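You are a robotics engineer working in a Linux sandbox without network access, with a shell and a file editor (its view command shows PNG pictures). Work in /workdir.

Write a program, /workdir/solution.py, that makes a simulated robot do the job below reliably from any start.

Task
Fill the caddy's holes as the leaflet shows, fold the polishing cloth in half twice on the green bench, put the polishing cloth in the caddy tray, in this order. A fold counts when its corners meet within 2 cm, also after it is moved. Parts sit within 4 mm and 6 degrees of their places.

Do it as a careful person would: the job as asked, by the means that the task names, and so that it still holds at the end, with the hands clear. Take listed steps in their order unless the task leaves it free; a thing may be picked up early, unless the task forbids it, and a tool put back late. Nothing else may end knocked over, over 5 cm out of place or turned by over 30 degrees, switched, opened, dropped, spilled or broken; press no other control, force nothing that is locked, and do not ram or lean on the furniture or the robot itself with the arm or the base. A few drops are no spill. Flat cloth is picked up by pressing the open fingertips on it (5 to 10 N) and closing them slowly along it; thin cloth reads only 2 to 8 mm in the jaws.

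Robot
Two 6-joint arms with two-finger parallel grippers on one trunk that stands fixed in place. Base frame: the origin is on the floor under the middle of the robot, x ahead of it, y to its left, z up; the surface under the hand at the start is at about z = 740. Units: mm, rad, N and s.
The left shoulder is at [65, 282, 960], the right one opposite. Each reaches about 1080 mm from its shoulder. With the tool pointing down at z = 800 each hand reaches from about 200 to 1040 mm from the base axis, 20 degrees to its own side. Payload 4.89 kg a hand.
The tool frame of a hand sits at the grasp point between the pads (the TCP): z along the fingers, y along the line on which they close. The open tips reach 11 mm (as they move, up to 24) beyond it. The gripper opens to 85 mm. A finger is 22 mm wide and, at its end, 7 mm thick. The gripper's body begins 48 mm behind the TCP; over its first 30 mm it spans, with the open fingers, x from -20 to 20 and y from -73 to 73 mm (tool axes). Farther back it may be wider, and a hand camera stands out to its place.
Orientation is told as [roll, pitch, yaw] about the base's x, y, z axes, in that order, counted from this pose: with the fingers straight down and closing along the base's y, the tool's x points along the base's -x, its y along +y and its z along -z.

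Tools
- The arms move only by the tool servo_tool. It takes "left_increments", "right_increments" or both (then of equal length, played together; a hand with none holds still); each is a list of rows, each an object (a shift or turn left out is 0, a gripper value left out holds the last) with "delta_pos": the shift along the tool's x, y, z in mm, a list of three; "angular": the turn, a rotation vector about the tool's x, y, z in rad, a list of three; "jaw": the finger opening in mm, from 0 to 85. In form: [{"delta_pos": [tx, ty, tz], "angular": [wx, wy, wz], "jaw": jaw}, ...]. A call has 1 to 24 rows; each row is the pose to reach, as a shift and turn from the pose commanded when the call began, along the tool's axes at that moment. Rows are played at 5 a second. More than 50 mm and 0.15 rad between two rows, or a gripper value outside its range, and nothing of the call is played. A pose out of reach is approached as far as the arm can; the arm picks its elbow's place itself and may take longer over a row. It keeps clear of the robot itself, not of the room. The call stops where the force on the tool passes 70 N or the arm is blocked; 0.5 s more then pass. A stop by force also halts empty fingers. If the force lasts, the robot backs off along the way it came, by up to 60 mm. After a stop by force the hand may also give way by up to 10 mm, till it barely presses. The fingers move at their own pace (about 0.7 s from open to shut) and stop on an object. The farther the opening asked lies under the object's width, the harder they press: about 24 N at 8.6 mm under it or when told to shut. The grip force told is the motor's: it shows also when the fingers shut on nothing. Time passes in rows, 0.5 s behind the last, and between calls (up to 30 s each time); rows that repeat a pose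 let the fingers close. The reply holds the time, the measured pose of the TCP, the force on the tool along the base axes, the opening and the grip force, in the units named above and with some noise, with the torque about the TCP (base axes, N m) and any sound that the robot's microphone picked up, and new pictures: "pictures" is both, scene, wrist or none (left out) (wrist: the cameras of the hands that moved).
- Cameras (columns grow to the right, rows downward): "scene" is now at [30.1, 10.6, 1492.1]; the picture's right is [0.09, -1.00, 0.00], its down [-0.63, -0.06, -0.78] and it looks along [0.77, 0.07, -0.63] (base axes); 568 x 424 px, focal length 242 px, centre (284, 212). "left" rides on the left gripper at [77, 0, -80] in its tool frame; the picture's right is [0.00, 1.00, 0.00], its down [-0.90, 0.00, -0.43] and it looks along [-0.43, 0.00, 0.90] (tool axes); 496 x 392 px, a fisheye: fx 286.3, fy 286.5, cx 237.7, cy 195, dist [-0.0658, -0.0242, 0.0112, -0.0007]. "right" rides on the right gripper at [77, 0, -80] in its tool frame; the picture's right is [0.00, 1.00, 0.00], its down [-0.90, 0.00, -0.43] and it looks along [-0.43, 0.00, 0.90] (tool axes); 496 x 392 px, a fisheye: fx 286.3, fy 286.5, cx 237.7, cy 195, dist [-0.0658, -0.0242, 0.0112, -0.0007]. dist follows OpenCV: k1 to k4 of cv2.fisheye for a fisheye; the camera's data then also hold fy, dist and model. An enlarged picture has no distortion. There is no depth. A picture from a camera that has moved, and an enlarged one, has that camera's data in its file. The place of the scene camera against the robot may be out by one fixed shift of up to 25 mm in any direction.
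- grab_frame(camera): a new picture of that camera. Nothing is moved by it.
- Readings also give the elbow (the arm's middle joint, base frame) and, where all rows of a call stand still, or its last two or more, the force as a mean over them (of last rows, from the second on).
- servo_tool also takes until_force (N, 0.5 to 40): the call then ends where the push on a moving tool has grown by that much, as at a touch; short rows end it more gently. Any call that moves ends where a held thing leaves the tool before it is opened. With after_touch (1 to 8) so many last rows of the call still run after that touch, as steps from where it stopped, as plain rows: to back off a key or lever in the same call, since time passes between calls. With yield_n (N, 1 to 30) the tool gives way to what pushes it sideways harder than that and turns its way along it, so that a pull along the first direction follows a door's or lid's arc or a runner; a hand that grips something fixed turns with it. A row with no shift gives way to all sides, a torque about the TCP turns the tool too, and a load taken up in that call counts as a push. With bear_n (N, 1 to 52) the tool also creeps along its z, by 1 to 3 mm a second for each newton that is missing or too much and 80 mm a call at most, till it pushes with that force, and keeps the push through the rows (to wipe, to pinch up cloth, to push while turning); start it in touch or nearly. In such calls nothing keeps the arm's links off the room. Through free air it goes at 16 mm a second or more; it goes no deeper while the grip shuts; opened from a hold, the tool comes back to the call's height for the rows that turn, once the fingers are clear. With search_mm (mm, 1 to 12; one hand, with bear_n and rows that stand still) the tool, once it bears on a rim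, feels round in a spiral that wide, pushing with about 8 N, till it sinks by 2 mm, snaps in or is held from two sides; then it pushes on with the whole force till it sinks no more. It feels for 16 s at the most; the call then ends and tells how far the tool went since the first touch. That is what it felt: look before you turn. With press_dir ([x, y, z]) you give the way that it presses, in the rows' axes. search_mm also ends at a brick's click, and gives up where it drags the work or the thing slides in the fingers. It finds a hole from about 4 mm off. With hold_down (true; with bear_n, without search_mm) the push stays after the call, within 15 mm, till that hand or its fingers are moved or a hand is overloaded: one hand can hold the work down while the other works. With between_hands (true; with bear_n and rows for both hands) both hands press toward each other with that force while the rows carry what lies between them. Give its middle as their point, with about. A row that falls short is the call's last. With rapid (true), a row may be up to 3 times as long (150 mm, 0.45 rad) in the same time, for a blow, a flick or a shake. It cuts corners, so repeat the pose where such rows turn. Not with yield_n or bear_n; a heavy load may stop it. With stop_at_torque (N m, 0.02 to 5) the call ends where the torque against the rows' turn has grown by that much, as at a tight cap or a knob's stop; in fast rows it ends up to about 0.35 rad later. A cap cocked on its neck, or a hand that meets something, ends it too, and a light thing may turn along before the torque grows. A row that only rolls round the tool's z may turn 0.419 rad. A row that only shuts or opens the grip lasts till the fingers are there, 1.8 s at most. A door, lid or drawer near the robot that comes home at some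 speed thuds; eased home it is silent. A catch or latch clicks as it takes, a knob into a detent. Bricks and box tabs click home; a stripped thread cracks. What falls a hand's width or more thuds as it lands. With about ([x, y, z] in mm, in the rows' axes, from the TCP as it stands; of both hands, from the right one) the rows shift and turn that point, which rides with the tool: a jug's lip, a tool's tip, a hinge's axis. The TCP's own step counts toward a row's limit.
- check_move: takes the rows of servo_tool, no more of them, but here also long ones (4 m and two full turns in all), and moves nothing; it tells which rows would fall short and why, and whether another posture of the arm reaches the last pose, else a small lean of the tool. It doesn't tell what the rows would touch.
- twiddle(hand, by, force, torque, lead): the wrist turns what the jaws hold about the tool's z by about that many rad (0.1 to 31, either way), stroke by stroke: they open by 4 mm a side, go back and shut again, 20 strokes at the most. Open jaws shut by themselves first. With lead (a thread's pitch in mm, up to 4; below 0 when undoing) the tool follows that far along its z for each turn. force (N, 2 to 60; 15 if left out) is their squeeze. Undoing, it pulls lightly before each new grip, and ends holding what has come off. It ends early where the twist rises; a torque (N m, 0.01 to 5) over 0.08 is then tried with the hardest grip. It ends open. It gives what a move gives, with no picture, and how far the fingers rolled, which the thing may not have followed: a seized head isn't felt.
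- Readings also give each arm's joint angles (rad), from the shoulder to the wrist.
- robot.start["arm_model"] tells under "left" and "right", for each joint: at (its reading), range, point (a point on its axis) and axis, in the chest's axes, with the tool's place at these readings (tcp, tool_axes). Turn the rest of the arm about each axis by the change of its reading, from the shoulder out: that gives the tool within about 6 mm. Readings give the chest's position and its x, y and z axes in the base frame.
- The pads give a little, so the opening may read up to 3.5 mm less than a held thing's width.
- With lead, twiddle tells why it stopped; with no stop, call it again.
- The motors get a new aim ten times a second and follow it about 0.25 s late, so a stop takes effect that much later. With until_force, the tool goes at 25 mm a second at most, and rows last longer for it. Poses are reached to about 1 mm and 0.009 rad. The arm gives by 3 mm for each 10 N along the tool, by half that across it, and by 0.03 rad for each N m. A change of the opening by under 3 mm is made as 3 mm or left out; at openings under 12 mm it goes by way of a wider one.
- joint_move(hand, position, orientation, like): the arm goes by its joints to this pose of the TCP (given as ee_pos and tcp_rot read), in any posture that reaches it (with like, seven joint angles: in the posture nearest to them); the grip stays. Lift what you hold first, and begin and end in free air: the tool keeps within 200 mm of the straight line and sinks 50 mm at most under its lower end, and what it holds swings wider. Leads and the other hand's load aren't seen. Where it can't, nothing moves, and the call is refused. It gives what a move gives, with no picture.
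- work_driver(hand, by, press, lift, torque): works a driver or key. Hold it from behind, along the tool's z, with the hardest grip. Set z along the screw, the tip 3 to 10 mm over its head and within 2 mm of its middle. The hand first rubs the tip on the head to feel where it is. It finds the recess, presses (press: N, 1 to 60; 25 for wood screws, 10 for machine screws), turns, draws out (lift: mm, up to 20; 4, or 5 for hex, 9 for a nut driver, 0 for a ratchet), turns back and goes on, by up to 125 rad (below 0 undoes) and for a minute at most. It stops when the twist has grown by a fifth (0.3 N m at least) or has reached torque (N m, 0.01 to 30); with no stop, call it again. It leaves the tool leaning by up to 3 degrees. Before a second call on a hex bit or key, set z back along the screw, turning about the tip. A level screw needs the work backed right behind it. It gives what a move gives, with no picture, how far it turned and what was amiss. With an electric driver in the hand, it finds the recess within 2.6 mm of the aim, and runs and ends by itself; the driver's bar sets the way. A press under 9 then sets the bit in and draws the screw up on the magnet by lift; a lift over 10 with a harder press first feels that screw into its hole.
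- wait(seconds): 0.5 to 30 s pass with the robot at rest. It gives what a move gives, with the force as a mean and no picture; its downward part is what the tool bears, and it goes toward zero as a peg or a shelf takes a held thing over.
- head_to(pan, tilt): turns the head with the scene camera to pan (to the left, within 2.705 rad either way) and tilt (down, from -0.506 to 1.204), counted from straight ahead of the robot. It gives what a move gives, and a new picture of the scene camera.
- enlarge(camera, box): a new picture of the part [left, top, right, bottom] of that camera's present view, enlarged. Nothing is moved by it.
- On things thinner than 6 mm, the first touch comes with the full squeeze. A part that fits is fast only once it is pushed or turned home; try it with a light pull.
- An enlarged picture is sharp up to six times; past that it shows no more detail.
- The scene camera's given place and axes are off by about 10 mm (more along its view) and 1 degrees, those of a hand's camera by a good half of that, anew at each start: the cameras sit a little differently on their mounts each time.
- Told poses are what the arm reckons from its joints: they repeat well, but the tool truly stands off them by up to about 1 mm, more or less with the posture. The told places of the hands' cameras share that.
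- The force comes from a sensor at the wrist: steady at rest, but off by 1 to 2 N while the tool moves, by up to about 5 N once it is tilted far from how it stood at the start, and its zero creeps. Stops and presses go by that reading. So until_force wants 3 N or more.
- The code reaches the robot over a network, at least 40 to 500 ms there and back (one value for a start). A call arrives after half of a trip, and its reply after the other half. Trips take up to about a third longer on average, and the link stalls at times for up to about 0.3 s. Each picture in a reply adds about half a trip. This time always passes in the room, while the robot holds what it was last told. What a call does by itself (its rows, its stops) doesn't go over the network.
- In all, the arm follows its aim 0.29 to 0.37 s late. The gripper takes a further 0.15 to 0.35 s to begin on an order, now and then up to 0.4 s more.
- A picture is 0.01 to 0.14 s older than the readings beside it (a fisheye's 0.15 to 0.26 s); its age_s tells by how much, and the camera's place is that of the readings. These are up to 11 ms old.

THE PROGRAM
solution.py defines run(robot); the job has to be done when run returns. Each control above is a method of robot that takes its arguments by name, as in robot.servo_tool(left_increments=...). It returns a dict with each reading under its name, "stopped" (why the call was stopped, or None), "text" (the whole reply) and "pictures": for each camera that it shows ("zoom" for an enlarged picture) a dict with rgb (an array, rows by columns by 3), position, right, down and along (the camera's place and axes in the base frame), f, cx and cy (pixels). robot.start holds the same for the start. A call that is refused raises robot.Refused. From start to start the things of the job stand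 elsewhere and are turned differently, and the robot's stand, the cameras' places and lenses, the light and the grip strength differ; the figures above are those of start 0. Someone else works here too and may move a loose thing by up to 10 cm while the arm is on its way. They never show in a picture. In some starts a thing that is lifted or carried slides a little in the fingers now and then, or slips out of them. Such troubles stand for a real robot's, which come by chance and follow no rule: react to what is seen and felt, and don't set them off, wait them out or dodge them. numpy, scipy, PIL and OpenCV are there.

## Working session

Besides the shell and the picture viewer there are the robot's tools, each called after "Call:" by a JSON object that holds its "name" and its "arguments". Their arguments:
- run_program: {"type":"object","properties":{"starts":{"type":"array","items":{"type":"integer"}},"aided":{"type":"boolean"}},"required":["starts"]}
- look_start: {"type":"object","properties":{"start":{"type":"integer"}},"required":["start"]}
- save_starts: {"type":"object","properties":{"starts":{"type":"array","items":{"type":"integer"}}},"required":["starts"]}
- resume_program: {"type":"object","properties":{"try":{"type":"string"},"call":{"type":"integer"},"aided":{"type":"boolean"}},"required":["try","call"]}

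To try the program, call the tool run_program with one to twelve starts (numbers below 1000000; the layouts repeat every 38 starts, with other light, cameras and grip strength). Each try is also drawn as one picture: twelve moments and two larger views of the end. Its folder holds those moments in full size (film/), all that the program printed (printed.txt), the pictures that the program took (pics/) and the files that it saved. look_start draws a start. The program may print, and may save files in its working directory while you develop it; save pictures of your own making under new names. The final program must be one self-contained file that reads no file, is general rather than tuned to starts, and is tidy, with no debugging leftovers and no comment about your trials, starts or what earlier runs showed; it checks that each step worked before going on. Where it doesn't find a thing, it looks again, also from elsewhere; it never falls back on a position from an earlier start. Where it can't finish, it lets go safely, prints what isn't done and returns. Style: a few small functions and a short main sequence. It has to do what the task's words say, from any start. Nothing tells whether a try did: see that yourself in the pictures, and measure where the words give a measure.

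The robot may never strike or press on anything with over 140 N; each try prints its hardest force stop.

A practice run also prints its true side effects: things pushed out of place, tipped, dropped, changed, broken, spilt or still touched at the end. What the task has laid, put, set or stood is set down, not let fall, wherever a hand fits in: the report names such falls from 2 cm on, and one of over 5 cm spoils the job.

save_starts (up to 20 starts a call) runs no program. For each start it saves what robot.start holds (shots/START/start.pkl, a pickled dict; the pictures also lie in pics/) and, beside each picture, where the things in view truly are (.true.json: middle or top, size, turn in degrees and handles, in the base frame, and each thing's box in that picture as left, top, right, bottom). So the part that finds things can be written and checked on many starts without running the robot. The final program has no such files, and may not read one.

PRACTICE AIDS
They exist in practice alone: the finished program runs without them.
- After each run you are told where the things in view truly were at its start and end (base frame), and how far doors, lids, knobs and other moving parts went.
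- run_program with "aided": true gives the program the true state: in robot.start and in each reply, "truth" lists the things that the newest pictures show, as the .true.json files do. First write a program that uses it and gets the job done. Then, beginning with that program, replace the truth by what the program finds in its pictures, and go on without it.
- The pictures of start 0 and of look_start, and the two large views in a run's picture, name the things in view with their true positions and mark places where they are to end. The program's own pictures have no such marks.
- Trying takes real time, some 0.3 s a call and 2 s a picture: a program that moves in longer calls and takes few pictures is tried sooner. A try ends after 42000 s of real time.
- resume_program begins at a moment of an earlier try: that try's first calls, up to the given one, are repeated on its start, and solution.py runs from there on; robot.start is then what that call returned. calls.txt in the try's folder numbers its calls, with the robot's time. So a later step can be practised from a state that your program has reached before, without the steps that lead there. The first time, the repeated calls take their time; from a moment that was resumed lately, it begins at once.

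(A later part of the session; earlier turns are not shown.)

```bash
cd /workdir && sed -n 300,547p src/g_cloth.py
```

```text
        taut = walk(rig, middle, wanted, [(0, 0)], 2, until_force=3)
        span = span_of(rig.poses()) - 12 * taut
        LOG('SPAN',span,taut)
    ZOOM(rig, (site.front + 20, site.right + 165, BENCH + 170), 190)
    return span


def lay_by_two(rig, site, span):
    """Lowers the cloth before the bench and draws it up over the edge, so that its lowest corners trail."""
    frame = Pose(np.array([site.front, site.right + max(span / 2, 150), BENCH]), np.eye(3))
    end = 325 if span < CLOTH else 265
    walk(rig, frame, span, ((-80, CLOTH + 20), (-80, 150), (end - 140, 150), (end, 10)))


def lay_by_one(rig, site, hand):
    """Hangs the cloth from one hand, so that it falls open, and trails it over the edge and across the bench."""
    middle = np.array([site.front, site.right + 220, BENCH]) + TIP
    way = [rig.pose(hand).shifted(150 * UP)]
    way += [tool(middle + (x, y * SIDE[hand], z), -SIDE[hand] * np.pi / 2)
            for x, y, z in ((-60, -150, 430), (-60, -150, 320), (150, -130, 310), (270, 150, 50), (290, 180, 10))]
    rig.move(aside(rig))
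    rig.move({hand: [leaned(hand, stop) for stop in way]}, 35)


def set_down(rig, site):
    """Lays the cloth on the bench if it is held up, and lifts the hands clear."""
    release(rig, [hand for hand in HANDS if hand not in holders(rig) or rig.pose(hand).p[2] < BENCH + 60])
    if len(holders(rig)) == 2:
        lay_by_two(rig, site, hang(rig, site))
    elif holders(rig):
        lay_by_one(rig, site, *holders(rig))
    release(rig, holders(rig))


def open_edge(sheet, site):
    """The two near corners, by hand, if the cloth lies more or less open."""
    edges = [(np.inf, {})]
    for a, b in itertools.permutations(sheet.corners, 2):
        edge, ahead = {"left": a, "right": b}, unit(np.cross(a.p - b.p, UP))
        short = abs(CLOTH - norm(a.p - b.p))
        if (sheet.cover > 0.62 and short < 70 and ahead[0] > 0.5 and ((sheet.outline - a.p) @ ahead).min() > -35
                and all(can_pinch(site, hand, hem_pinch(hand, edge[hand])) for hand in HANDS)):
            edges.append((a.doubt + b.doubt + 2 * short, edge))
    return min(edges, key=lambda edge: edge[0])[1]


def is_neat(edge, within, doubt):
    """Whether an edge lies at its full length, between two flat corners."""
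    LOG('NEAT',norm(edge["left"].p - edge["right"].p),*[c.doubt for c in edge.values()])
    return (abs(norm(edge["left"].p - edge["right"].p) - CLOTH) < within
            and max(corner.doubt for corner in edge.values()) < doubt)


def candidates(rig, sheet):
    """Places for the free hand; first those likeliest to be true corners, the sharp ones that have trailed."""
    corners = sorted(sheet.corners, key=lambda corner: corner.doubt + 0.5 * corner.p[0])
    if not holders(rig):
        return corners + [corner_at(sheet.outline, i, np.inf) for i in range(0, len(sheet.outline), 20)]
    held = rig.pose(*holders(rig)).p
    if sheet.cover > 0.55:
        corners.sort(key=lambda corner: corner.doubt + 0.2 * corner.p[0] + 0.5 * abs(norm(corner.p - held) - 280))
    if corners and norm(corners[0].p - held) > 380:  # folded right along its diagonal, two corners would lie as one
        tip = norm(sheet.outline - corners[0].p, axis=1).argmin()
        return [corner_at(sheet.outline, (tip + k) % len(sheet.outline), np.inf) for k in (-60, 60)] + corners
    return corners


def next_corner(rig, site, sheet, hand):
    """The best place that the free hand can take without meeting the other one."""
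    for corner in candidates(rig, sheet):
        pinch = tip_pinch(hand, corner)
        stops = [{**rig.poses(), hand: pose} for pose in (pinch.pose, behind(corner, 45, 85))]
        stops += hoist_route(site, stops[0], span_of(stops[0]) - 6)
        if can_pinch(site, hand, pinch) and (not holders(rig) or min(apart(stop, pinch.opening) for stop in stops) > 12):
            return corner
    if not holders(rig):
        raise Trouble("the cloth is out of reach")


def spread(rig, site, centre):
    """Works hand over hand, each time keeping the surer corner and taking the one that trails, till
    the cloth is open. Then lays it out by an edge till it lies flat. Gives its near edge."""
    hand, doubts, lays = "left" if centre[1] > -60 else "right", {}, 0
    for _ in range(18):
        sheet = see_cloth(rig, site, hand, centre)
        if edge := open_edge(sheet, site):
            release(rig, holders(rig))
            if sheet.cover > 0.75 and is_neat(edge, 14, 40):
                return edge
        lays = lays + 1 if edge and lays < 2 else 0  # a tuck that outlasts two of these has to be hung out
        if lays:
            for hand, corner in edge.items():
                pinch_up(rig, site, hand, corner, hem_pinch)
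            lay_by_two(rig, site, hang(rig, site))
            release(rig, HANDS)
        else:
            if corner := next_corner(rig, site, sheet, hand):
                doubts[hand] = pinch_up(rig, site, hand, corner, tip_pinch).doubt
            if len(holders(rig)) == 2:
                lay_by_two(rig, site, hang(rig, site, CLOTH - 42))
                keeper, loser = sorted(HANDS, key=doubts.get)
                doubts[keeper] += 20
                release(rig, [loser])
            else:
                lay_by_one(rig, site, *holders(rig))
        hand, centre = "right" if "left" in holders(rig) else "left", (site.front + 180, site.right + 190)
    raise Trouble("the cloth does not come to lie flat")


# ---------------------------------------------------------------- folding the cloth

def arch(start, end):
    """The poses on which the fingertips carry an edge over a fold."""
    rotation = Rotation.from_matrix(end.R @ start.R.T).as_rotvec()
    way = end.at(TIP) - start.at(TIP)
    for share in np.linspace(0, 1, 13)[1:]:
        R = turn(share, rotation) @ start.R
        ahead = np.cos(np.pi * share)
        along, up = (1 - ahead) / 2, 0.47 * np.sin(np.pi * share) * (1 - 0.35 * max(ahead, 0))
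        yield Pose(start.at(TIP) + along * way + up * norm(way) * UP - R @ TIP, R)


def turned_over(rig, hand, target, along, height):
    """The hand's pose that lays what it holds upside down on the target, by a fold square to along."""
    here, mirror = rig.pose(hand), np.eye(3) - 2 * np.outer(along, along)
    tip = xyz(target + mirror @ (here.at(TIP) - here.at(rig.grips[hand].p)), BENCH + height)
    R = mirror @ here.R * (1, -1, 1)
    return Pose(tip - R @ TIP, R)


def free_end(rig, site, frame, within):
    """The two corners of the laid end, by hand, and the frame that lies between them."""
    free = {hand: corner_in(view, site, frame.at((0, SIDE[hand] * CLOTH / 2, 0)), within)
            for hand, view in zip(HANDS, rig.views(HANDS))}
    LOG('FREE',*[frame.local(c.p) for c in free.values()])
    edge = free["left"].p - free["right"].p
    if not is_neat(free, 27, 80):
        raise Trouble("the cloth's free end does not lie flat")
    return free, Pose(xyz(free["right"].p + edge / 2, BENCH), turn(heading(edge) - np.pi / 2))


def first_fold(rig, site, edge):
    """Hangs the cloth by an edge, draws half of it onto the bench, aslant, and lays the held corners on the
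    free ones; the fingers smooth their rucks out as they open. Gives the frame at the right pair of corners."""
    for hand, corner in edge.items():
        pinch_up(rig, site, hand, corner, hem_pinch)
    span = hang(rig, site)
    frame = Pose(np.array([site.front + 105, site.right + 205, BENCH]), turn(-np.pi / 6))
    walk(rig, frame, span, ((-235, CLOTH), (-235, 200), (85, 200), (175, 125), (128, 135), (85, 118)), 25)
    frame = free_end(rig, site, frame, 60)[1]
    walk(rig, frame, span, [(55, 92)], 15)
    free, frame = free_end(rig, site, frame, 25)
    rig.move({hand: [leaned(hand, holding(Pose(frame.at((x, side * (span + wider) / 2, z)), frame.R), rig.grips[hand]))
                     for x, wider, z in ((-3, 0, 58), (-13, 3, 30), (-13, 9, 5))] for hand, side in SIDE.items()}, 12)
    rig.rows({hand: [{}] * 6 + [{"jaw": jaw, "delta_pos": [0, -side * jaw / 2, 0]} for jaw in (*range(12, 33, 4), 32, 32)]
              for hand, side in SIDE.items()}, bear_n=5)
    rig.rise(HANDS, 90)
    return Pose(free["right"].p, frame.R)


def berth(site):
    """The frame at the bench's edge, as far to the right as the caddy allows, from which to fold again."""
    for y in range(10, 400, 10):
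        frame = Pose(np.array([site.front - OVERHANG, y, BENCH]), turn(-np.pi / 6))
        rim = frame.at([(x, along, 0) for x in (0, CLOTH / 2 + 10) for along in range(-10, 300, 20)])
        if (norm(rim[:, None, :2] - site.points[:, :2], axis=2) > margins(site.points)).all():
            break
    return frame


def second_fold(rig, site, frame):
    """Turns the folded cloth's right end over onto the left one. Gives the frame at the stack of corners."""
    frame = slide_out(rig, site, frame, 1, berth(site))
    clamp(rig, site, "left", corner_of(frame))
    sheet, frame = see_folded(rig, site, "right", frame, 1)
    along, length = frame.R[:, 1], frame.local(sheet.outline)[:, 1].max()
    crease, beyond = (corner_near(sheet, frame.at((CLOTH / 2, y, 0)), 40) for y in (0, length))
    pinch_up(rig, site, "right", crease, hem_pinch, (-14, -12, -9))
    goals = {"left": turned_over(rig, "left", frame.at((9, length - 11, 0)), along, 18),
             "right": turned_over(rig, "right", beyond.hems["left"].p, along, 16)}
    rig.move({hand: [leaned(hand, pose) for pose in arch(rig.pose(hand), goals[hand])] for hand in HANDS}, 20)
    ZOOM(rig, frame.at((70, 230, 0)), 110)
    rig.jaws(["right"], [20, 20])
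    rig.move({"right": [leaned("right", goals["right"].shifted(x * along + z * UP))
                        for x, z in ((25, 2), (25, 40), (0, 200))]}, 15, jaw=50)
    ZOOM(rig, frame.at((70, 230, 0)), 110)
    release(rig, ["left"], 15)
    ZOOM(rig, frame.at((70, 230, 0)), 110)
    return Pose(frame.at((0, length, 0)), frame.R @ turn(-np.pi / 2))


# ---------------------------------------------------------------- stowing the cloth

def tray_route(site, caddy, grip):
    """The right hand's way of trailing the folded cloth along that diagonal of the tray which suits best."""
    options = []
    for angle, skew, steeper in itertools.product((45, 135, 225, 315), (0, -12, 12), (0, 0.2, 0.4, 0.55)):
        frame = joined(caddy, Pose(np.array(TRAY), turn(np.radians(angle + skew))))
        way = [holding(Pose(frame.at((x, 0, z)), frame.R), grip) for x, z in ((75, 240), (85, 195), (0, 110), (-92, 12))]
        way = [spun(pose, steeper, frame.R[:, 1], (0, 0, tips(0))) for pose in way]
        route = [leaned("right", pose) for pose in way]
        gap = min(clearance("right", pose, 18, site.points) for pose in route)
        options.append((max(12 - gap, 0) + 5 * steeper + abs(skew) / 8 + twist("right", route[-1])
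                        + 20 * sum(not reaches("right", pose) for pose in route + way[-1:]), route, angle, skew, steeper, gap))
    LOG('TRAY',*[(round(o[0],1),*o[2:]) for o in sorted(options, key=lambda o: o[0])[:1]])
    return min(options, key=lambda option: option[0])[1]


def stow(rig, site, caddy, frame):
    """Takes the folded cloth by its four corners and lays it in the tray."""
    PEER(rig, site, frame, 0.5)
    goal = Pose(np.array([site.front - OVERHANG - 7, site.right + 100, BENCH]), turn(-0.94))
    stack = corner_of(slide_out(rig, site, frame, 0.5, goal))
    clamp(rig, site, "right", stack)
    route = tray_route(site, caddy, rig.grips["right"])
    here = rig.pose("right")
    lift = [here.shifted(x * stack.inward + z * UP) for x, z in ((0, 30), (100, 180), (100, 340))]
    rig.move({"right": [leaned("right", pose) for pose in lift + [route[0].shifted(100 * UP)]]}, 35)
    ZOOM(rig, route[0].p, 160)
    rig.move({"right": route}, 20)
    release(rig, ["right"], 18)
    ZOOM(rig, caddy.at(TRAY), 110)


def check_stowed(rig, site, caddy):
    sheet = see_folded(rig, site, "right", Pose(caddy.at(TRAY - xyz((CLOTH, CLOTH)) / 4), caddy.R), 0.5)[0]
    LOG('STOWED',np.abs(caddy.local(sheet.outline) - TRAY)[:, :2].max())
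    if np.abs(caddy.local(sheet.outline) - TRAY)[:, :2].max() > 108:
        raise Trouble("the cloth does not lie within the tray")


def pack_cloth(rig, known):
    for _ in range(2):
        scene = survey(rig, known, ())
        site = find_site(scene)
        site = site._replace(front=front_in(rig.view("left"), site, site.right + 170))
        LOG('SITE',*site[:2]);_pickle.dump((tuple(site),tuple(scene.places[CADDY.name])),open('site.pkl','wb'))
        try:
            edge = spread(rig, site, MAP_POINTS[largest(scene.cloth)].mean(0))
            frame = second_fold(rig, site, first_fold(rig, site, edge))
            stow(rig, site, survey(rig, known, ()).places[CADDY.name], frame)
            return check_stowed(rig, site, survey(rig, known, ()).places[CADDY.name])
        except Trouble as trouble:
            print(f"Trying again: {trouble}")
            set_down(rig, site)
    raise Trouble("the cloth does not lie folded in the tray")
```

```bash
cd /workdir && cat dev/blk.py dev/common.py dev/ed.py && diff old/c_view_v1.py src/c_view.py; diff old/b_models_v1.py src/b_models.py
```

```text
import sys;sys.path.insert(0,'/workdir/dev')
from common import *
import ast
NS=lib('g_cloth');globals().update(NS)
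B=PARTS[3];ST=[Pose(np.zeros(3),np.eye(3))]+fallen_stances(B)
for run,top in (('070_start10',170),('070_start17',150),('070_start18',110),('067_start2',90)):
    m=picmap(run);T=None;out=[]
    for l in open(f'/workdir/runs/{run}/log.txt'):
        if q:=re.match(r'      TRUE cork block (\[.*\]) (\S+) (\S+)',l): T=np.array(ast.literal_eval(q[1]))
        if (q:=re.match(r'  #(\d+) ',l)) and int(q[1]) in m and 11<int(q[1])<top and T[2] in (762,758,775):
            n=int(q[1]);vs=[getview(NS,run,n,c) for c in m[n]]
            if len(vs)==1 and norm(vs[0].eye-T)>330: continue
            f=[max(search(v,B,T,10,[s])[0] for v in vs) for s in ST]
            out.append(f'#{n}{"S" if len(vs)>1 else "c"}{ {762:0,758:1,775:2}[T[2]]}:'+'/'.join(f'{100*x:.0f}' for x in f))
    print(run,*out)
import json,pickle,sys,glob,os
import numpy as np,cv2
sys.path.insert(0,'/workdir/dev')
from montage import montage
np.set_printoptions(precision=2,suppress=True,linewidth=200)
def truth(s):
    T={}
    for c in ['scene','left','right']:
        for t in json.load(open(f'/workdir/shots/{s}/pics/000_{c}.true.json'))['things']: T[t['name']]=t
    return T
def start(s): return pickle.load(open(f'/workdir/shots/{s}/start.pkl','rb'))
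def loadpic(p):
    p=p.rsplit('.',1)[0]
    d=json.load(open(p+'.json'))
    d={k:(np.array(v) if isinstance(v,list) else v) for k,v in d.items()}
    d['rgb']=cv2.imread(p+'.png')[...,::-1].copy()
    return d
def project(pic,P):
    d=np.asarray(P,float)-pic['position']
    x,y,z=d@pic['right'],d@pic['down'],d@pic['along']
    if pic.get('model')=='fisheye':
        r=np.hypot(x,y)+1e-9;t=np.arctan2(r,z);k=pic['dist']
        s=t*(1+k[0]*t**2+k[1]*t**4+k[2]*t**6+k[3]*t**8)/r
    else: s=1/np.maximum(z,1e-6)
    return np.stack([pic['cx']+pic['f']*x*s,pic['cy']+pic.get('fy',pic['f'])*y*s],-1)
def ortho(pic,c,half,z,res=1):
    g=np.arange(half,-half,-res)
    X,Y=np.meshgrid(c[0]+g,c[1]+g,indexing='ij')
    uv=project(pic,np.stack([X,Y,np.full_like(X,z)],-1)).astype(np.float32)
    return cv2.remap(pic['rgb'],uv[...,0],uv[...,1],cv2.INTER_CUBIC)
import re
def picmap(run):
    "call number -> {camera: path}"
    run=run if run.startswith('/') else '/workdir/runs/'+run
    calls=[int(re.match(r'\s*#(\d+)',l)[1]) for l in open(run+'/log.txt') if l.startswith('  #') and ("'pictures'" in l or re.match(r'\s*#\d+ (enlar|grab_|head_)',l))]
    G={}
    for f in sorted(glob.glob(run+'/pics/*.png'),key=lambda f:int(os.path.basename(f).split('_')[0])):
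        n,c=os.path.basename(f)[:-4].split('_',1)
        G.setdefault(int(n),{})[c]=f
    return dict(zip(calls,list(G.values())[-len(calls):]))
def lib(*extra):
    ns={'LOG':lambda *a:None}
    for f in ('a_head','b_models','c_view','e_rig','d_calib','f_parts')+extra: exec(compile(open(f'/workdir/src/{f}.py').read(),f'/workdir/src/{f}.py','exec'),ns)
    return ns
def getview(ns,run,n,cam=None):
    m=picmap(run)[n];cam=cam or next(iter(m));M=pickle.load(open(f'/workdir/runs/{run}/mounts.pkl','rb'));h=cam
    if cam=='zoom':
        l=next(l for l in open(f'/workdir/runs/{run}/log.txt') if l.startswith(f'  #{n} '));h=re.search(r"'camera': '(\w+)'",l)[1]
    return ns['View'](loadpic(m[cam]),M.get(h,np.zeros(6)))
class F:
    def __init__(s,p): s.p='/workdir/src/'+p;s.t=open(s.p).read()
    def rep(s,a,b):
        assert s.t.count(a)==1,(s.t.count(a),a);s.t=s.t.replace(a,b);return s
    def span(s,a,b,new):
        i=s.t.index(a);j=s.t.index(b,i) if b else len(s.t);s.t=s.t[:i]+new+s.t[j:];return s
    def save(s): open(s.p,'w').write(s.t)
42c42,45
<     pieces = [(view.cast(pose.at(points), centre[2]) - centre, colour) for points, colour in shape]
---
>     pieces = [(pose.at(points), colour) for points, colour in shape]
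>     solids = [(points, colour) for points, colour in pieces if np.ptp(points[:, 2]) > 1 and len(points) > 4]
>     foot = solids[0][0][:, 2].min()
>     tops = [(points, colour) for points, colour in pieces if np.ptp(points[:, 2]) < 1 and points[0, 2] > foot + 1]
44c47,48
<         pieces.reverse()
---
>         solids.reverse()
>     pieces = [(view.cast(points, centre[2]) - centre, colour) for points, colour in solids + tops]
32a33,38
> def block_shape():
>     """The cork block, and its faces, of which the upper one shows lighter."""
>     corners = np.r_[oblong(36, 70, 0), oblong(36, 70, 45)]
>     return [(corners, (135, 90, 52))] + [(corners[axis == end], (195, 140, 88)) for axis in corners.T for end in set(axis)]
> 
> 
50,52c56
<     Thing("cork block", np.pi, 70, 43, 83, [
<         (np.r_[oblong(36, 70, 0), oblong(36, 70, 45)], (135, 90, 52)),
<         (oblong(36, 70, 45), (195, 140, 88))]),
---
>     Thing("cork block", np.pi, 70, 43, 83, block_shape()),
```

```bash
cd /workdir && diff old/g_cloth_067.py src/g_cloth.py; echo =========; diff old/g_cloth_v13.py old/g_cloth_067.py
```

```text
5c5,6
< OVERHANG = 22.0  # of cloth that is to be taken by its faces
---
> OVERHANG = 35.0  # of cloth that is to be taken by its faces
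> SNUG = 2  # the opening that holds a ruck without crushing it
42c43
<     return Corner(outline[i], unit(around(-35, -20, 20, 35).mean(0) - outline[i]), doubt, hems)
---
>     return Corner(outline[i], unit(np.cross(UP, (around(20, 35) - around(-20, -35)).sum(0))), doubt, hems)
137c138
<     return [hand for hand in HANDS if 0.7 < rig.width(hand) < 12]
---
>     return [hand for hand in HANDS if rig.holds(hand) and rig.width(hand) < 12]
191c192
<                        for jaw in [*np.arange(width - 4, 2, -4), 0, 0, 0, 0]]
---
>                        for jaw in [*np.arange(SNUG, width - 3, 4)[::-1], SNUG, SNUG, SNUG]]
197a199
>         rig.jaws([hand], [30, 30])
229c231
<     beside = 55 * SIDE[hand]
---
>     beside = 65 * SIDE[hand]
233,234c235,236
<                for jaw, *shift in ((60, -10, beside, 60), (60, -10, beside, -22), (60, -1, beside, -22),
<                                    (60, -1, 0, -22), (15, 0, 0, -3), (0, 0, 0, 3))]
---
>                for jaw, *shift in ((70, -10, beside, 60), (70, -10, beside, -28), (70, -1, beside, -28),
>                                    (70, -1, 0, -28), (15, 0, 0, -3), (0, 0, 0, 3))]
246c248
<     rig.jaws([hand], [0, 0])
---
>     rig.jaws([hand], [0] * 5)
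256c258
<         rig.move({hand: [leaned(hand, Pose(rig.pose(hand).at((0, 0, -35)) + z * UP, rig.pose(hand).R))
---
>         rig.move({hand: [leaned(hand, Pose(rig.pose(hand).at((0, 0, -50)) + z * UP, rig.pose(hand).R))
313,314c315,316
<     """Hangs the cloth from one hand, so that it falls open, and trails it across the bench."""
<     middle = np.array([site.front + 160, site.right + 220, BENCH + tips(0)])
---
>     """Hangs the cloth from one hand, so that it falls open, and trails it over the edge and across the bench."""
>     middle = np.array([site.front, site.right + 220, BENCH]) + TIP
316,317c318,319
<     way += [tool(middle + (k * 110, k * 180 * SIDE[hand], z), -SIDE[hand] * np.pi / 2)
<             for k, z in ((-1, 430), (-0.6, 350), (0.8, 50), (1, 10))]
---
>     way += [tool(middle + (x, y * SIDE[hand], z), -SIDE[hand] * np.pi / 2)
>             for x, y, z in ((-60, -150, 430), (-60, -150, 320), (150, -130, 310), (270, 150, 50), (290, 180, 10))]
344c346
< def is_neat(edge, within):
---
> def is_neat(edge, within, doubt):
348c350
<             and max(corner.doubt for corner in edge.values()) < 40)
---
>             and max(corner.doubt for corner in edge.values()) < doubt)
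351,353c353,354
< def next_corner(rig, site, sheet, hand):
<     """The corner for the free hand that is likeliest to be a true one: a sharp one that has trailed.
<     For a first hold, any place of the outline will do at a pinch."""
---
> def candidates(rig, sheet):
>     """Places for the free hand; first those likeliest to be true corners, the sharp ones that have trailed."""
356,357c357,369
<         corners += [corner_at(sheet.outline, i, np.inf) for i in range(0, len(sheet.outline), 20)]
<     for corner in corners:
---
>         return corners + [corner_at(sheet.outline, i, np.inf) for i in range(0, len(sheet.outline), 20)]
>     held = rig.pose(*holders(rig)).p
>     if sheet.cover > 0.55:
>         corners.sort(key=lambda corner: corner.doubt + 0.2 * corner.p[0] + 0.5 * abs(norm(corner.p - held) - 280))
>     if corners and norm(corners[0].p - held) > 380:  # folded right along its diagonal, two corners would lie as one
>         tip = norm(sheet.outline - corners[0].p, axis=1).argmin()
>         return [corner_at(sheet.outline, (tip + k) % len(sheet.outline), np.inf) for k in (-60, 60)] + corners
>     return corners
> 
> 
> def next_corner(rig, site, sheet, hand):
>     """The best place that the free hand can take without meeting the other one."""
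>     for corner in candidates(rig, sheet):
371c383
<     for _ in range(16):
---
>     for _ in range(18):
375c387
<             if sheet.cover > 0.75 and is_neat(edge, 14):
---
>             if sheet.cover > 0.75 and is_neat(edge, 14, 40):
405c417,418
<         along, up = share / 2 + (1 - np.cos(np.pi * share)) / 4, 0.43 * np.sin(np.pi * share ** 0.9)
---
>         ahead = np.cos(np.pi * share)
>         along, up = (1 - ahead) / 2, 0.47 * np.sin(np.pi * share) * (1 - 0.35 * max(ahead, 0))
423c436
<     if not is_neat(free, 20):
---
>     if not is_neat(free, 27, 80):
435c448
<     walk(rig, frame, span, ((-235, CLOTH), (-235, 200), (85, 200), (175, 125), (120, 115), (85, 80)), 25)
---
>     walk(rig, frame, span, ((-235, CLOTH), (-235, 200), (85, 200), (175, 125), (128, 135), (85, 118)), 25)
437c450
<     walk(rig, frame, span, [(62, 45)], 15)
---
>     walk(rig, frame, span, [(55, 92)], 15)
439,440c452,453
<     rig.move({hand: [leaned(hand, holding(Pose(free[hand].p + frame.R @ (-13, side * (3 - HEM), z), frame.R),
<                                           rig.grips[hand])) for z in (25, 5)] for hand, side in SIDE.items()}, 12)
---
>     rig.move({hand: [leaned(hand, holding(Pose(frame.at((x, side * (span + wider) / 2, z)), frame.R), rig.grips[hand]))
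>                      for x, wider, z in ((-3, 0, 58), (-13, 3, 30), (-13, 9, 5))] for hand, side in SIDE.items()}, 12)
459d471
<     PEER(rig, site, frame, 1)
466,467c478,479
<     goals = {"left": turned_over(rig, "left", frame.at((9, length - 3, 0)), along, 18),
<              "right": turned_over(rig, "right", beyond.hems["left"].p + 4 * along, along, 16)}
---
>     goals = {"left": turned_over(rig, "left", frame.at((9, length - 11, 0)), along, 18),
>              "right": turned_over(rig, "right", beyond.hems["left"].p, along, 16)}
499c511
<     goal = Pose(np.array([site.front - OVERHANG - 6, site.right + 100, BENCH]), turn(-0.94))
---
>     goal = Pose(np.array([site.front - OVERHANG - 7, site.right + 100, BENCH]), turn(-0.94))
=========
4c4
< HEM = 28  # an edge is held this far from its corner
---
> HEM = 20  # an edge is held this far from its corner
20a21,25
> def margins(points):
>     """How far work on the cloth keeps from these points of the caddy and its parts."""
>     return np.where(points[:, 2] > BENCH + 70, 110, 50)
> 
> 
26,27c31
<     right = (points[:, 1] + np.where(points[:, 2] > BENCH + 70, 110, 50)).max()
<     return Site(front - 4, max(right, -90), points)
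---
>     return Site(front - 4, max((points[:, 1] + margins(points)).max(), -90), points)
108,112c112,126
< def is_oblong(sheet, width, length):
<     """Whether the cloth lies as a neat oblong; its sides are given as shares of the cloth's."""
<     sides = np.sort(cv2.minAreaRect(sheet.outline[:, :2].astype(np.float32))[1]) / CLOTH
<     LOG('OBLONG',*sides,sheet.cover,sheet.cover/sides.prod())
<     return np.abs(sides - (width, length)).max() < 0.08 and sheet.cover > 0.88 * sides.prod()
---
> def see_folded(rig, site, hand, frame, length):
>     """Checks that the cloth lies as a neat oblong, half of its side along the frame's x and this share of it
>     along y. Gives the sheet, and the frame at the oblong's corner."""
>     sheet = see_cloth(rig, site, hand, frame.at((CLOTH / 4, length * CLOTH / 2, 0)))
>     angle = np.radians(cv2.minAreaRect(sheet.outline[:, :2].astype(np.float32))[2])
>     R = frame.R @ turn(wrap(4 * (angle - heading(frame.R[:, 0]))) / 4)
>     sides = np.ptp(sheet.outline @ R, axis=0)[:2] / CLOTH
>     LOG('OBLONG',*sides,sheet.cover,sheet.cover/sides.prod(),*(sides*CLOTH))
>     if np.abs(sides - (0.5, length)).max() > 0.08 or sheet.cover < 0.88 * sides.prod():
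>         raise Trouble("the cloth does not lie neatly folded")
>     return sheet, Pose(R @ (sheet.outline @ R).min(0), R)
> 
> 
> def corner_of(frame):
>     return Corner(frame.p, unit(frame.R @ (1, 1, 0)))
187,206c201,217
< def slide(rig, spots, point, goal, angle=0.0):
<     """Presses open fingertips on these spots of the cloth, turns it and slides one of its points to the goal."""
<     def over(*heights):
<         return {hand: [leaned(hand, tool(xyz(spot, BENCH + z + tips(60)), -angle / 2)) for z in heights]
<                 for hand, spot in spots.items()}
< 
<     hover(rig, over(90, 25), 30, 60)
<     rig.move(over(0), 3, until_force=4)
<     rig.rows({hand: [{}] * 8 for hand in spots}, bear_n=5)
<     rig.move({hand: [spun(here, angle, UP, here.local(point)).shifted(xyz(goal - point))]
<               for hand, here in rig.poses().items() if hand in spots}, 7, bear_n=5)
<     rig.rise(spots, 80)
< 
< 
< def slide_out(rig, site, corner, middle, bearing, overhang=OVERHANG):
<     """Turns and slides the folded cloth till the corner juts out over the bench's edge, with its
<     bisector along the bearing. Gives the corner's new place."""
<     goal = np.array([site.front - overhang, site.right + 100, BENCH])
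<     slide(rig, {"left": middle}, corner.p, goal, wrap(bearing - heading(corner.inward) - 1) + 1)
<     return Corner(goal, turn(bearing)[:, 0])
---
> def slide_out(rig, site, frame, length, goal):
>     """Presses open fingertips on the folded cloth, and turns and slides it till its frame is at the goal."""
>     for _ in range(4):
>         sheet, frame = see_folded(rig, site, "left", frame, length)
>         angle = wrap(heading(goal.R[:, 0] @ frame.R) - 1) + 1
>         if (np.abs([*(goal.p - frame.p)[:2], angle]) < (5, 20, 0.15)).all():
>             return frame
>         high, low, down = (leaned("left", tool(xyz(sheet.outline.mean(0), BENCH + z + tips(60)), -angle / 2))
>                            for z in (90, 25, 0))
>         rig.move({"left": [high, low]}, 30, 60)
>         rig.move({"left": [down]}, 3, until_force=4)
>         rig.rows({"left": [{}] * 8}, bear_n=5)
>         here = rig.pose("left")
>         rig.move({"left": [spun(here, angle, UP, here.local(frame.p)).shifted(xyz(goal.p - frame.p))]}, 7, bear_n=5)
>         rig.rise(["left"], 80)
>         frame = goal
>     raise Trouble("the cloth does not slide to the bench's edge")
230,249c241,250
<     """Takes a corner, or a stack of them, by its faces where it juts out over the bench's edge."""
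<     overhang = site.front - corner.p[0]
<     for _ in range(4):
<         view = close_look(rig, hand, corner)
<         corner = corner._replace(p=corner_in(view, site, corner.p, 30).p)
<         front = front_in(view, site, corner.p[1])
<         LOG('FRONT',front,site.front)
<         if abs(front - overhang - corner.p[0]) > 6:
<             goal = np.r_[front - overhang, corner.p[1:]]
<             slide(rig, {hand: corner.p + 90 * corner.inward}, corner.p, goal)
<             corner = corner._replace(p=goal)
<             continue
<         for k, (jaw, pose) in enumerate(scoop(hand, corner, front)):
<             rig.move({hand: [pose]}, 8 if k > 1 else 25, jaw=jaw)
<         rig.jaws([hand], [0, 0])
<         if hand in holders(rig):
<             rig.grips[hand] = relative(rig.pose(hand), Pose(corner.p, turn(heading(corner.inward))))
<             return
<         release(rig, [hand])
<     raise Trouble("the fingers have missed the cloth")
---
>     """Takes a stack of corners by its faces where it juts out over the bench's edge."""
>     front = front_in(close_look(rig, hand, corner), site, corner.p[1])
>     for k, (jaw, pose) in enumerate(scoop(hand, corner, front)):
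>         rig.move({hand: [pose]}, 8 if k > 1 else 25, jaw=jaw)
>         if k in (2, 3): TIPS(rig, hand)
>     rig.jaws([hand], [0, 0])
>     TIPS(rig, hand)
>     if hand not in holders(rig):
>         raise Trouble("the fingers have missed the cloth")
>     rig.grips[hand] = relative(rig.pose(hand), Pose(corner.p, turn(heading(corner.inward))))
343c344
< def is_neat(edge):
---
> def is_neat(edge, within):
346,347c347,348
<     return (abs(norm(edge["left"].p - edge["right"].p) - CLOTH + 5) < 12
<             and max(corner.doubt for corner in edge.values()) < 30)
---
>     return (abs(norm(edge["left"].p - edge["right"].p) - CLOTH) < within
>             and max(corner.doubt for corner in edge.values()) < 40)
369,370c370,371
<     hand, doubts = "left" if centre[1] > -60 else "right", {}
<     for _ in range(12):
---
>     hand, doubts, lays = "left" if centre[1] > -60 else "right", {}, 0
>     for _ in range(16):
374c375
<             if sheet.cover > 0.8 and is_neat(edge):
---
>             if sheet.cover > 0.75 and is_neat(edge, 14):
375a377,378
>         lays = lays + 1 if edge and lays < 2 else 0  # a tuck that outlasts two of these has to be hung out
>         if lays:
402c405
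<         along, up = share / 2 + (1 - np.cos(np.pi * share)) / 4, 0.4 * np.sin(np.pi * share)
---
>         along, up = share / 2 + (1 - np.cos(np.pi * share)) / 4, 0.43 * np.sin(np.pi * share ** 0.9)
414,425d416
< def fold(rig, goals):
<     rig.move({hand: [leaned(hand, pose) for pose in arch(rig.pose(hand), goals[hand])] for hand in HANDS}, 20)
<     ZOOM(rig, np.mean([g.at(TIP) for g in goals.values()], 0), 130)
< 
< 
< def see_folded(rig, site, hand, centre, length):
<     sheet = see_cloth(rig, site, hand, centre)
<     if not is_oblong(sheet, 0.5, length):
<         raise Trouble("the cloth does not lie neatly folded")
<     return sheet
< 
< 
432c423
<     if not is_neat(free):
---
>     if not is_neat(free, 20):
438,445c429,432
<     """Hangs the cloth by its near edge, draws half of it onto the bench, aslant, and lays the held
<     corners on the free ones. Gives the frame between these."""
<     left, right, goal = edge["left"].p, edge["right"].p, np.array([site.front - OVERHANG, site.right + 170, BENCH])
<     slide(rig, {hand: corner.p + 80 * corner.inward for hand, corner in edge.items()}, (left + right) / 2, goal,
<           np.pi / 2 - heading(left - right))
<     for hand, side in SIDE.items():
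<         clamp(rig, site, hand, Corner(goal + (0, side * CLOTH / 2, 0), turn(-side * np.pi / 4)[:, 0]))
<     ZOOM(rig, goal + (100, 0, 0), 170)
---
>     """Hangs the cloth by an edge, draws half of it onto the bench, aslant, and lays the held corners on the
>     free ones; the fingers smooth their rucks out as they open. Gives the frame at the right pair of corners."""
>     for hand, corner in edge.items():
>         pinch_up(rig, site, hand, corner, hem_pinch)
448,449c435
<     walk(rig, frame, span, ((-235, CLOTH + 15), (-235, 210), (105, 210), (195, 125), (120, 115), (85, 80)), 25)
<     ZOOM(rig, frame.at((60, 0, 20)), 150)
---
>     walk(rig, frame, span, ((-235, CLOTH), (-235, 200), (85, 200), (175, 125), (120, 115), (85, 80)), 25)
451c437
<     walk(rig, frame, span, [(55, 45)], 15)
---
>     walk(rig, frame, span, [(62, 45)], 15)
453,458c439,453
<     rig.move({hand: [leaned(hand, holding(Pose(free[hand].p + frame.R @ (x, 0, z), frame.R @ turn(-side * np.pi / 4)),
<                                           rig.grips[hand])) for x, z in ((20, 35), (6, 14))]
<               for hand, side in SIDE.items()}, 12)
<     ZOOM(rig, frame.at((60, 0, 0)), 130)
<     release(rig, HANDS, 15)
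<     ZOOM(rig, frame.at((60, 0, 0)), 130)
---
>     rig.move({hand: [leaned(hand, holding(Pose(free[hand].p + frame.R @ (-13, side * (3 - HEM), z), frame.R),
>                                           rig.grips[hand])) for z in (25, 5)] for hand, side in SIDE.items()}, 12)
>     rig.rows({hand: [{}] * 6 + [{"jaw": jaw, "delta_pos": [0, -side * jaw / 2, 0]} for jaw in (*range(12, 33, 4), 32, 32)]
>               for hand, side in SIDE.items()}, bear_n=5)
>     rig.rise(HANDS, 90)
>     return Pose(free["right"].p, frame.R)
> 
> 
> def berth(site):
>     """The frame at the bench's edge, as far to the right as the caddy allows, from which to fold again."""
>     for y in range(10, 400, 10):
>         frame = Pose(np.array([site.front - OVERHANG, y, BENCH]), turn(-np.pi / 6))
>         rim = frame.at([(x, along, 0) for x in (0, CLOTH / 2 + 10) for along in range(-10, 300, 20)])
>         if (norm(rim[:, None, :2] - site.points[:, :2], axis=2) > margins(site.points)).all():
>             break
463,475c458,469
<     """Turns the folded cloth's right end over onto the left one. Gives the stack of all four corners."""
<     sheet = see_folded(rig, site, "left", frame.at((CLOTH / 4, 0, 0)), 1)
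<     pair = corner_near(sheet, frame.at((0, -CLOTH / 2, 0)), 30)._replace(inward=frame.R @ turn(np.pi / 4)[:, 0])
<     pair = slide_out(rig, site, pair, sheet.outline.mean(0), 0.26)
<     clamp(rig, site, "left", pair)
<     length = CLOTH * turn(np.pi / 4) @ pair.inward
<     width = np.cross(length, UP) / 2
<     sheet = see_folded(rig, site, "right", pair.p + (length + width) / 2, 1)
<     crease, stack, beyond = (corner_near(sheet, pair.p + way, 60) for way in (width, length, length + width))
<     pinch_up(rig, site, "right", crease, hem_pinch, (-14, -8, -2))
<     along = unit(beyond.p - crease.p)
<     fold(rig, {"left": turned_over(rig, "left", stack.p, along, 18),
<                "right": turned_over(rig, "right", beyond.hems["left"].p + 2 * along, along, 16)})
---
>     """Turns the folded cloth's right end over onto the left one. Gives the frame at the stack of corners."""
>     PEER(rig, site, frame, 1)
>     frame = slide_out(rig, site, frame, 1, berth(site))
>     clamp(rig, site, "left", corner_of(frame))
>     sheet, frame = see_folded(rig, site, "right", frame, 1)
>     along, length = frame.R[:, 1], frame.local(sheet.outline)[:, 1].max()
>     crease, beyond = (corner_near(sheet, frame.at((CLOTH / 2, y, 0)), 40) for y in (0, length))
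>     pinch_up(rig, site, "right", crease, hem_pinch, (-14, -12, -9))
>     goals = {"left": turned_over(rig, "left", frame.at((9, length - 3, 0)), along, 18),
>              "right": turned_over(rig, "right", beyond.hems["left"].p + 4 * along, along, 16)}
>     rig.move({hand: [leaned(hand, pose) for pose in arch(rig.pose(hand), goals[hand])] for hand in HANDS}, 20)
>     ZOOM(rig, frame.at((70, 230, 0)), 110)
477,479c471,473
<     rig.move({"right": [leaned("right", rig.pose("right").shifted(x * along + z * UP))
<                         for x, z in ((20, 0), (45, 4), (45, 100))]}, 12, jaw=56)
<     ZOOM(rig, stack.p + 100 * stack.inward, 110)
---
>     rig.move({"right": [leaned("right", goals["right"].shifted(x * along + z * UP))
>                         for x, z in ((25, 2), (25, 40), (0, 200))]}, 15, jaw=50)
>     ZOOM(rig, frame.at((70, 230, 0)), 110)
481,482c475,476
<     ZOOM(rig, stack.p + 100 * stack.inward, 110)
<     return stack
---
>     ZOOM(rig, frame.at((70, 230, 0)), 110)
>     return Pose(frame.at((0, length, 0)), frame.R @ turn(-np.pi / 2))
502c496
< def stow(rig, site, caddy, stack):
---
> def stow(rig, site, caddy, frame):
504,506c498,500
<     sheet = see_folded(rig, site, "left", stack.p + 100 * stack.inward, 0.5)
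<     stack, middle = corner_near(sheet, stack.p, 30), sheet.outline.mean(0)
<     stack = slide_out(rig, site, Corner(stack.p, unit(middle - stack.p)), middle, -0.15, OVERHANG + 6)
---
>     PEER(rig, site, frame, 0.5)
>     goal = Pose(np.array([site.front - OVERHANG - 6, site.right + 100, BENCH]), turn(-0.94))
>     stack = corner_of(slide_out(rig, site, frame, 0.5, goal))
519c513
<     sheet = see_cloth(rig, site, "right", caddy.at(TRAY))
---
>     sheet = see_folded(rig, site, "right", Pose(caddy.at(TRAY - xyz((CLOTH, CLOTH)) / 4), caddy.R), 0.5)[0]
523,524d516
<     if not is_oblong(sheet, 0.5, 0.5):
<         raise Trouble("the cloth has not stayed folded")
535,536c527,528
<             stack = second_fold(rig, site, first_fold(rig, site, edge))
<             stow(rig, site, survey(rig, known, ()).places[CADDY.name], stack)
---
>             frame = second_fold(rig, site, first_fold(rig, site, edge))
>             stow(rig, site, survey(rig, known, ()).places[CADDY.name], frame)
```

```bash
cd /workdir && time python3 dev/blk.py
```

```text
070_start10 #12S0:98/81/82 #14c0:95/63/63 #16c0:95/64/60 #18c0:93/64/46 #29S0:97/85/83 #31c0:95/79/49 #33c0:94/80/48 #35c0:79/68/48 #48S0:97/85/83 #50c0:96/73/62 #52c0:95/74/57 #54c0:54/63/40 #66S0:97/84/83 #68c0:91/71/47 #70c0:88/71/48 #72c0:73/71/31 #82S1:83/100/66 #84c1:77/94/61 #86c1:74/92/58 #88c1:50/81/39 #115S1:84/100/65 #117c1:78/94/61 #119c1:74/92/58 #121c1:69/90/43 #129S1:79/99/73 #131c1:78/94/61 #133c1:75/91/59 #135c1:51/80/38 #163S2:68/74/98 #165c2:47/53/91
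070_start17 #12S0:95/81/61 #18c0:67/63/43 #29S0:95/81/61 #35c0:67/62/41 #45S0:95/82/61 #63S0:95/82/61 #65c0:39/41/38 #67c0:43/46/44 #69c0:20/22/11 #77S0:95/81/62 #95S0:96/82/61 #97c0:68/62/56 #99c0:51/55/47 #101c0:47/37/26 #113S0:95/81/60 #115c0:92/70/48 #117c0:88/72/47 #119c0:77/74/52 #129S0:99/82/69 #131c0:92/72/48 #133c0:90/71/46 #135c0:72/69/33
070_start18 #12S0:98/88/59 #30S0:98/89/59 #34c0:38/36/33 #36c0:37/32/27 #48S0:99/88/59 #50c0:94/86/50 #52c0:93/83/52 #54c0:83/69/41 #66S0:99/88/59 #68c0:93/74/49 #70c0:90/74/46 #72c0:78/78/48 #81S0:97/79/75 #83c0:89/70/45 #85c0:93/68/50 #91S0:99/83/80 #93c0:85/72/45 #95c0:80/72/44 #97c0:65/69/43
067_start2 #12S0:96/82/85 #23c0:95/63/60 #30S0:96/81/85 #32c0:94/71/55 #34c0:97/77/56 #36c0:94/76/77 #41c0:59/57/44 #49S0:96/81/85 #51c0:31/28/26 #53c0:33/30/29 #55c0:42/40/11 #60c0:28/23/19 #68S0:96/81/85 #71c0:95/64/54 #73c0:93/65/46 #75c0:85/65/42
real	3m2.466s
user	2m58.645s
sys	0m9.051s
```

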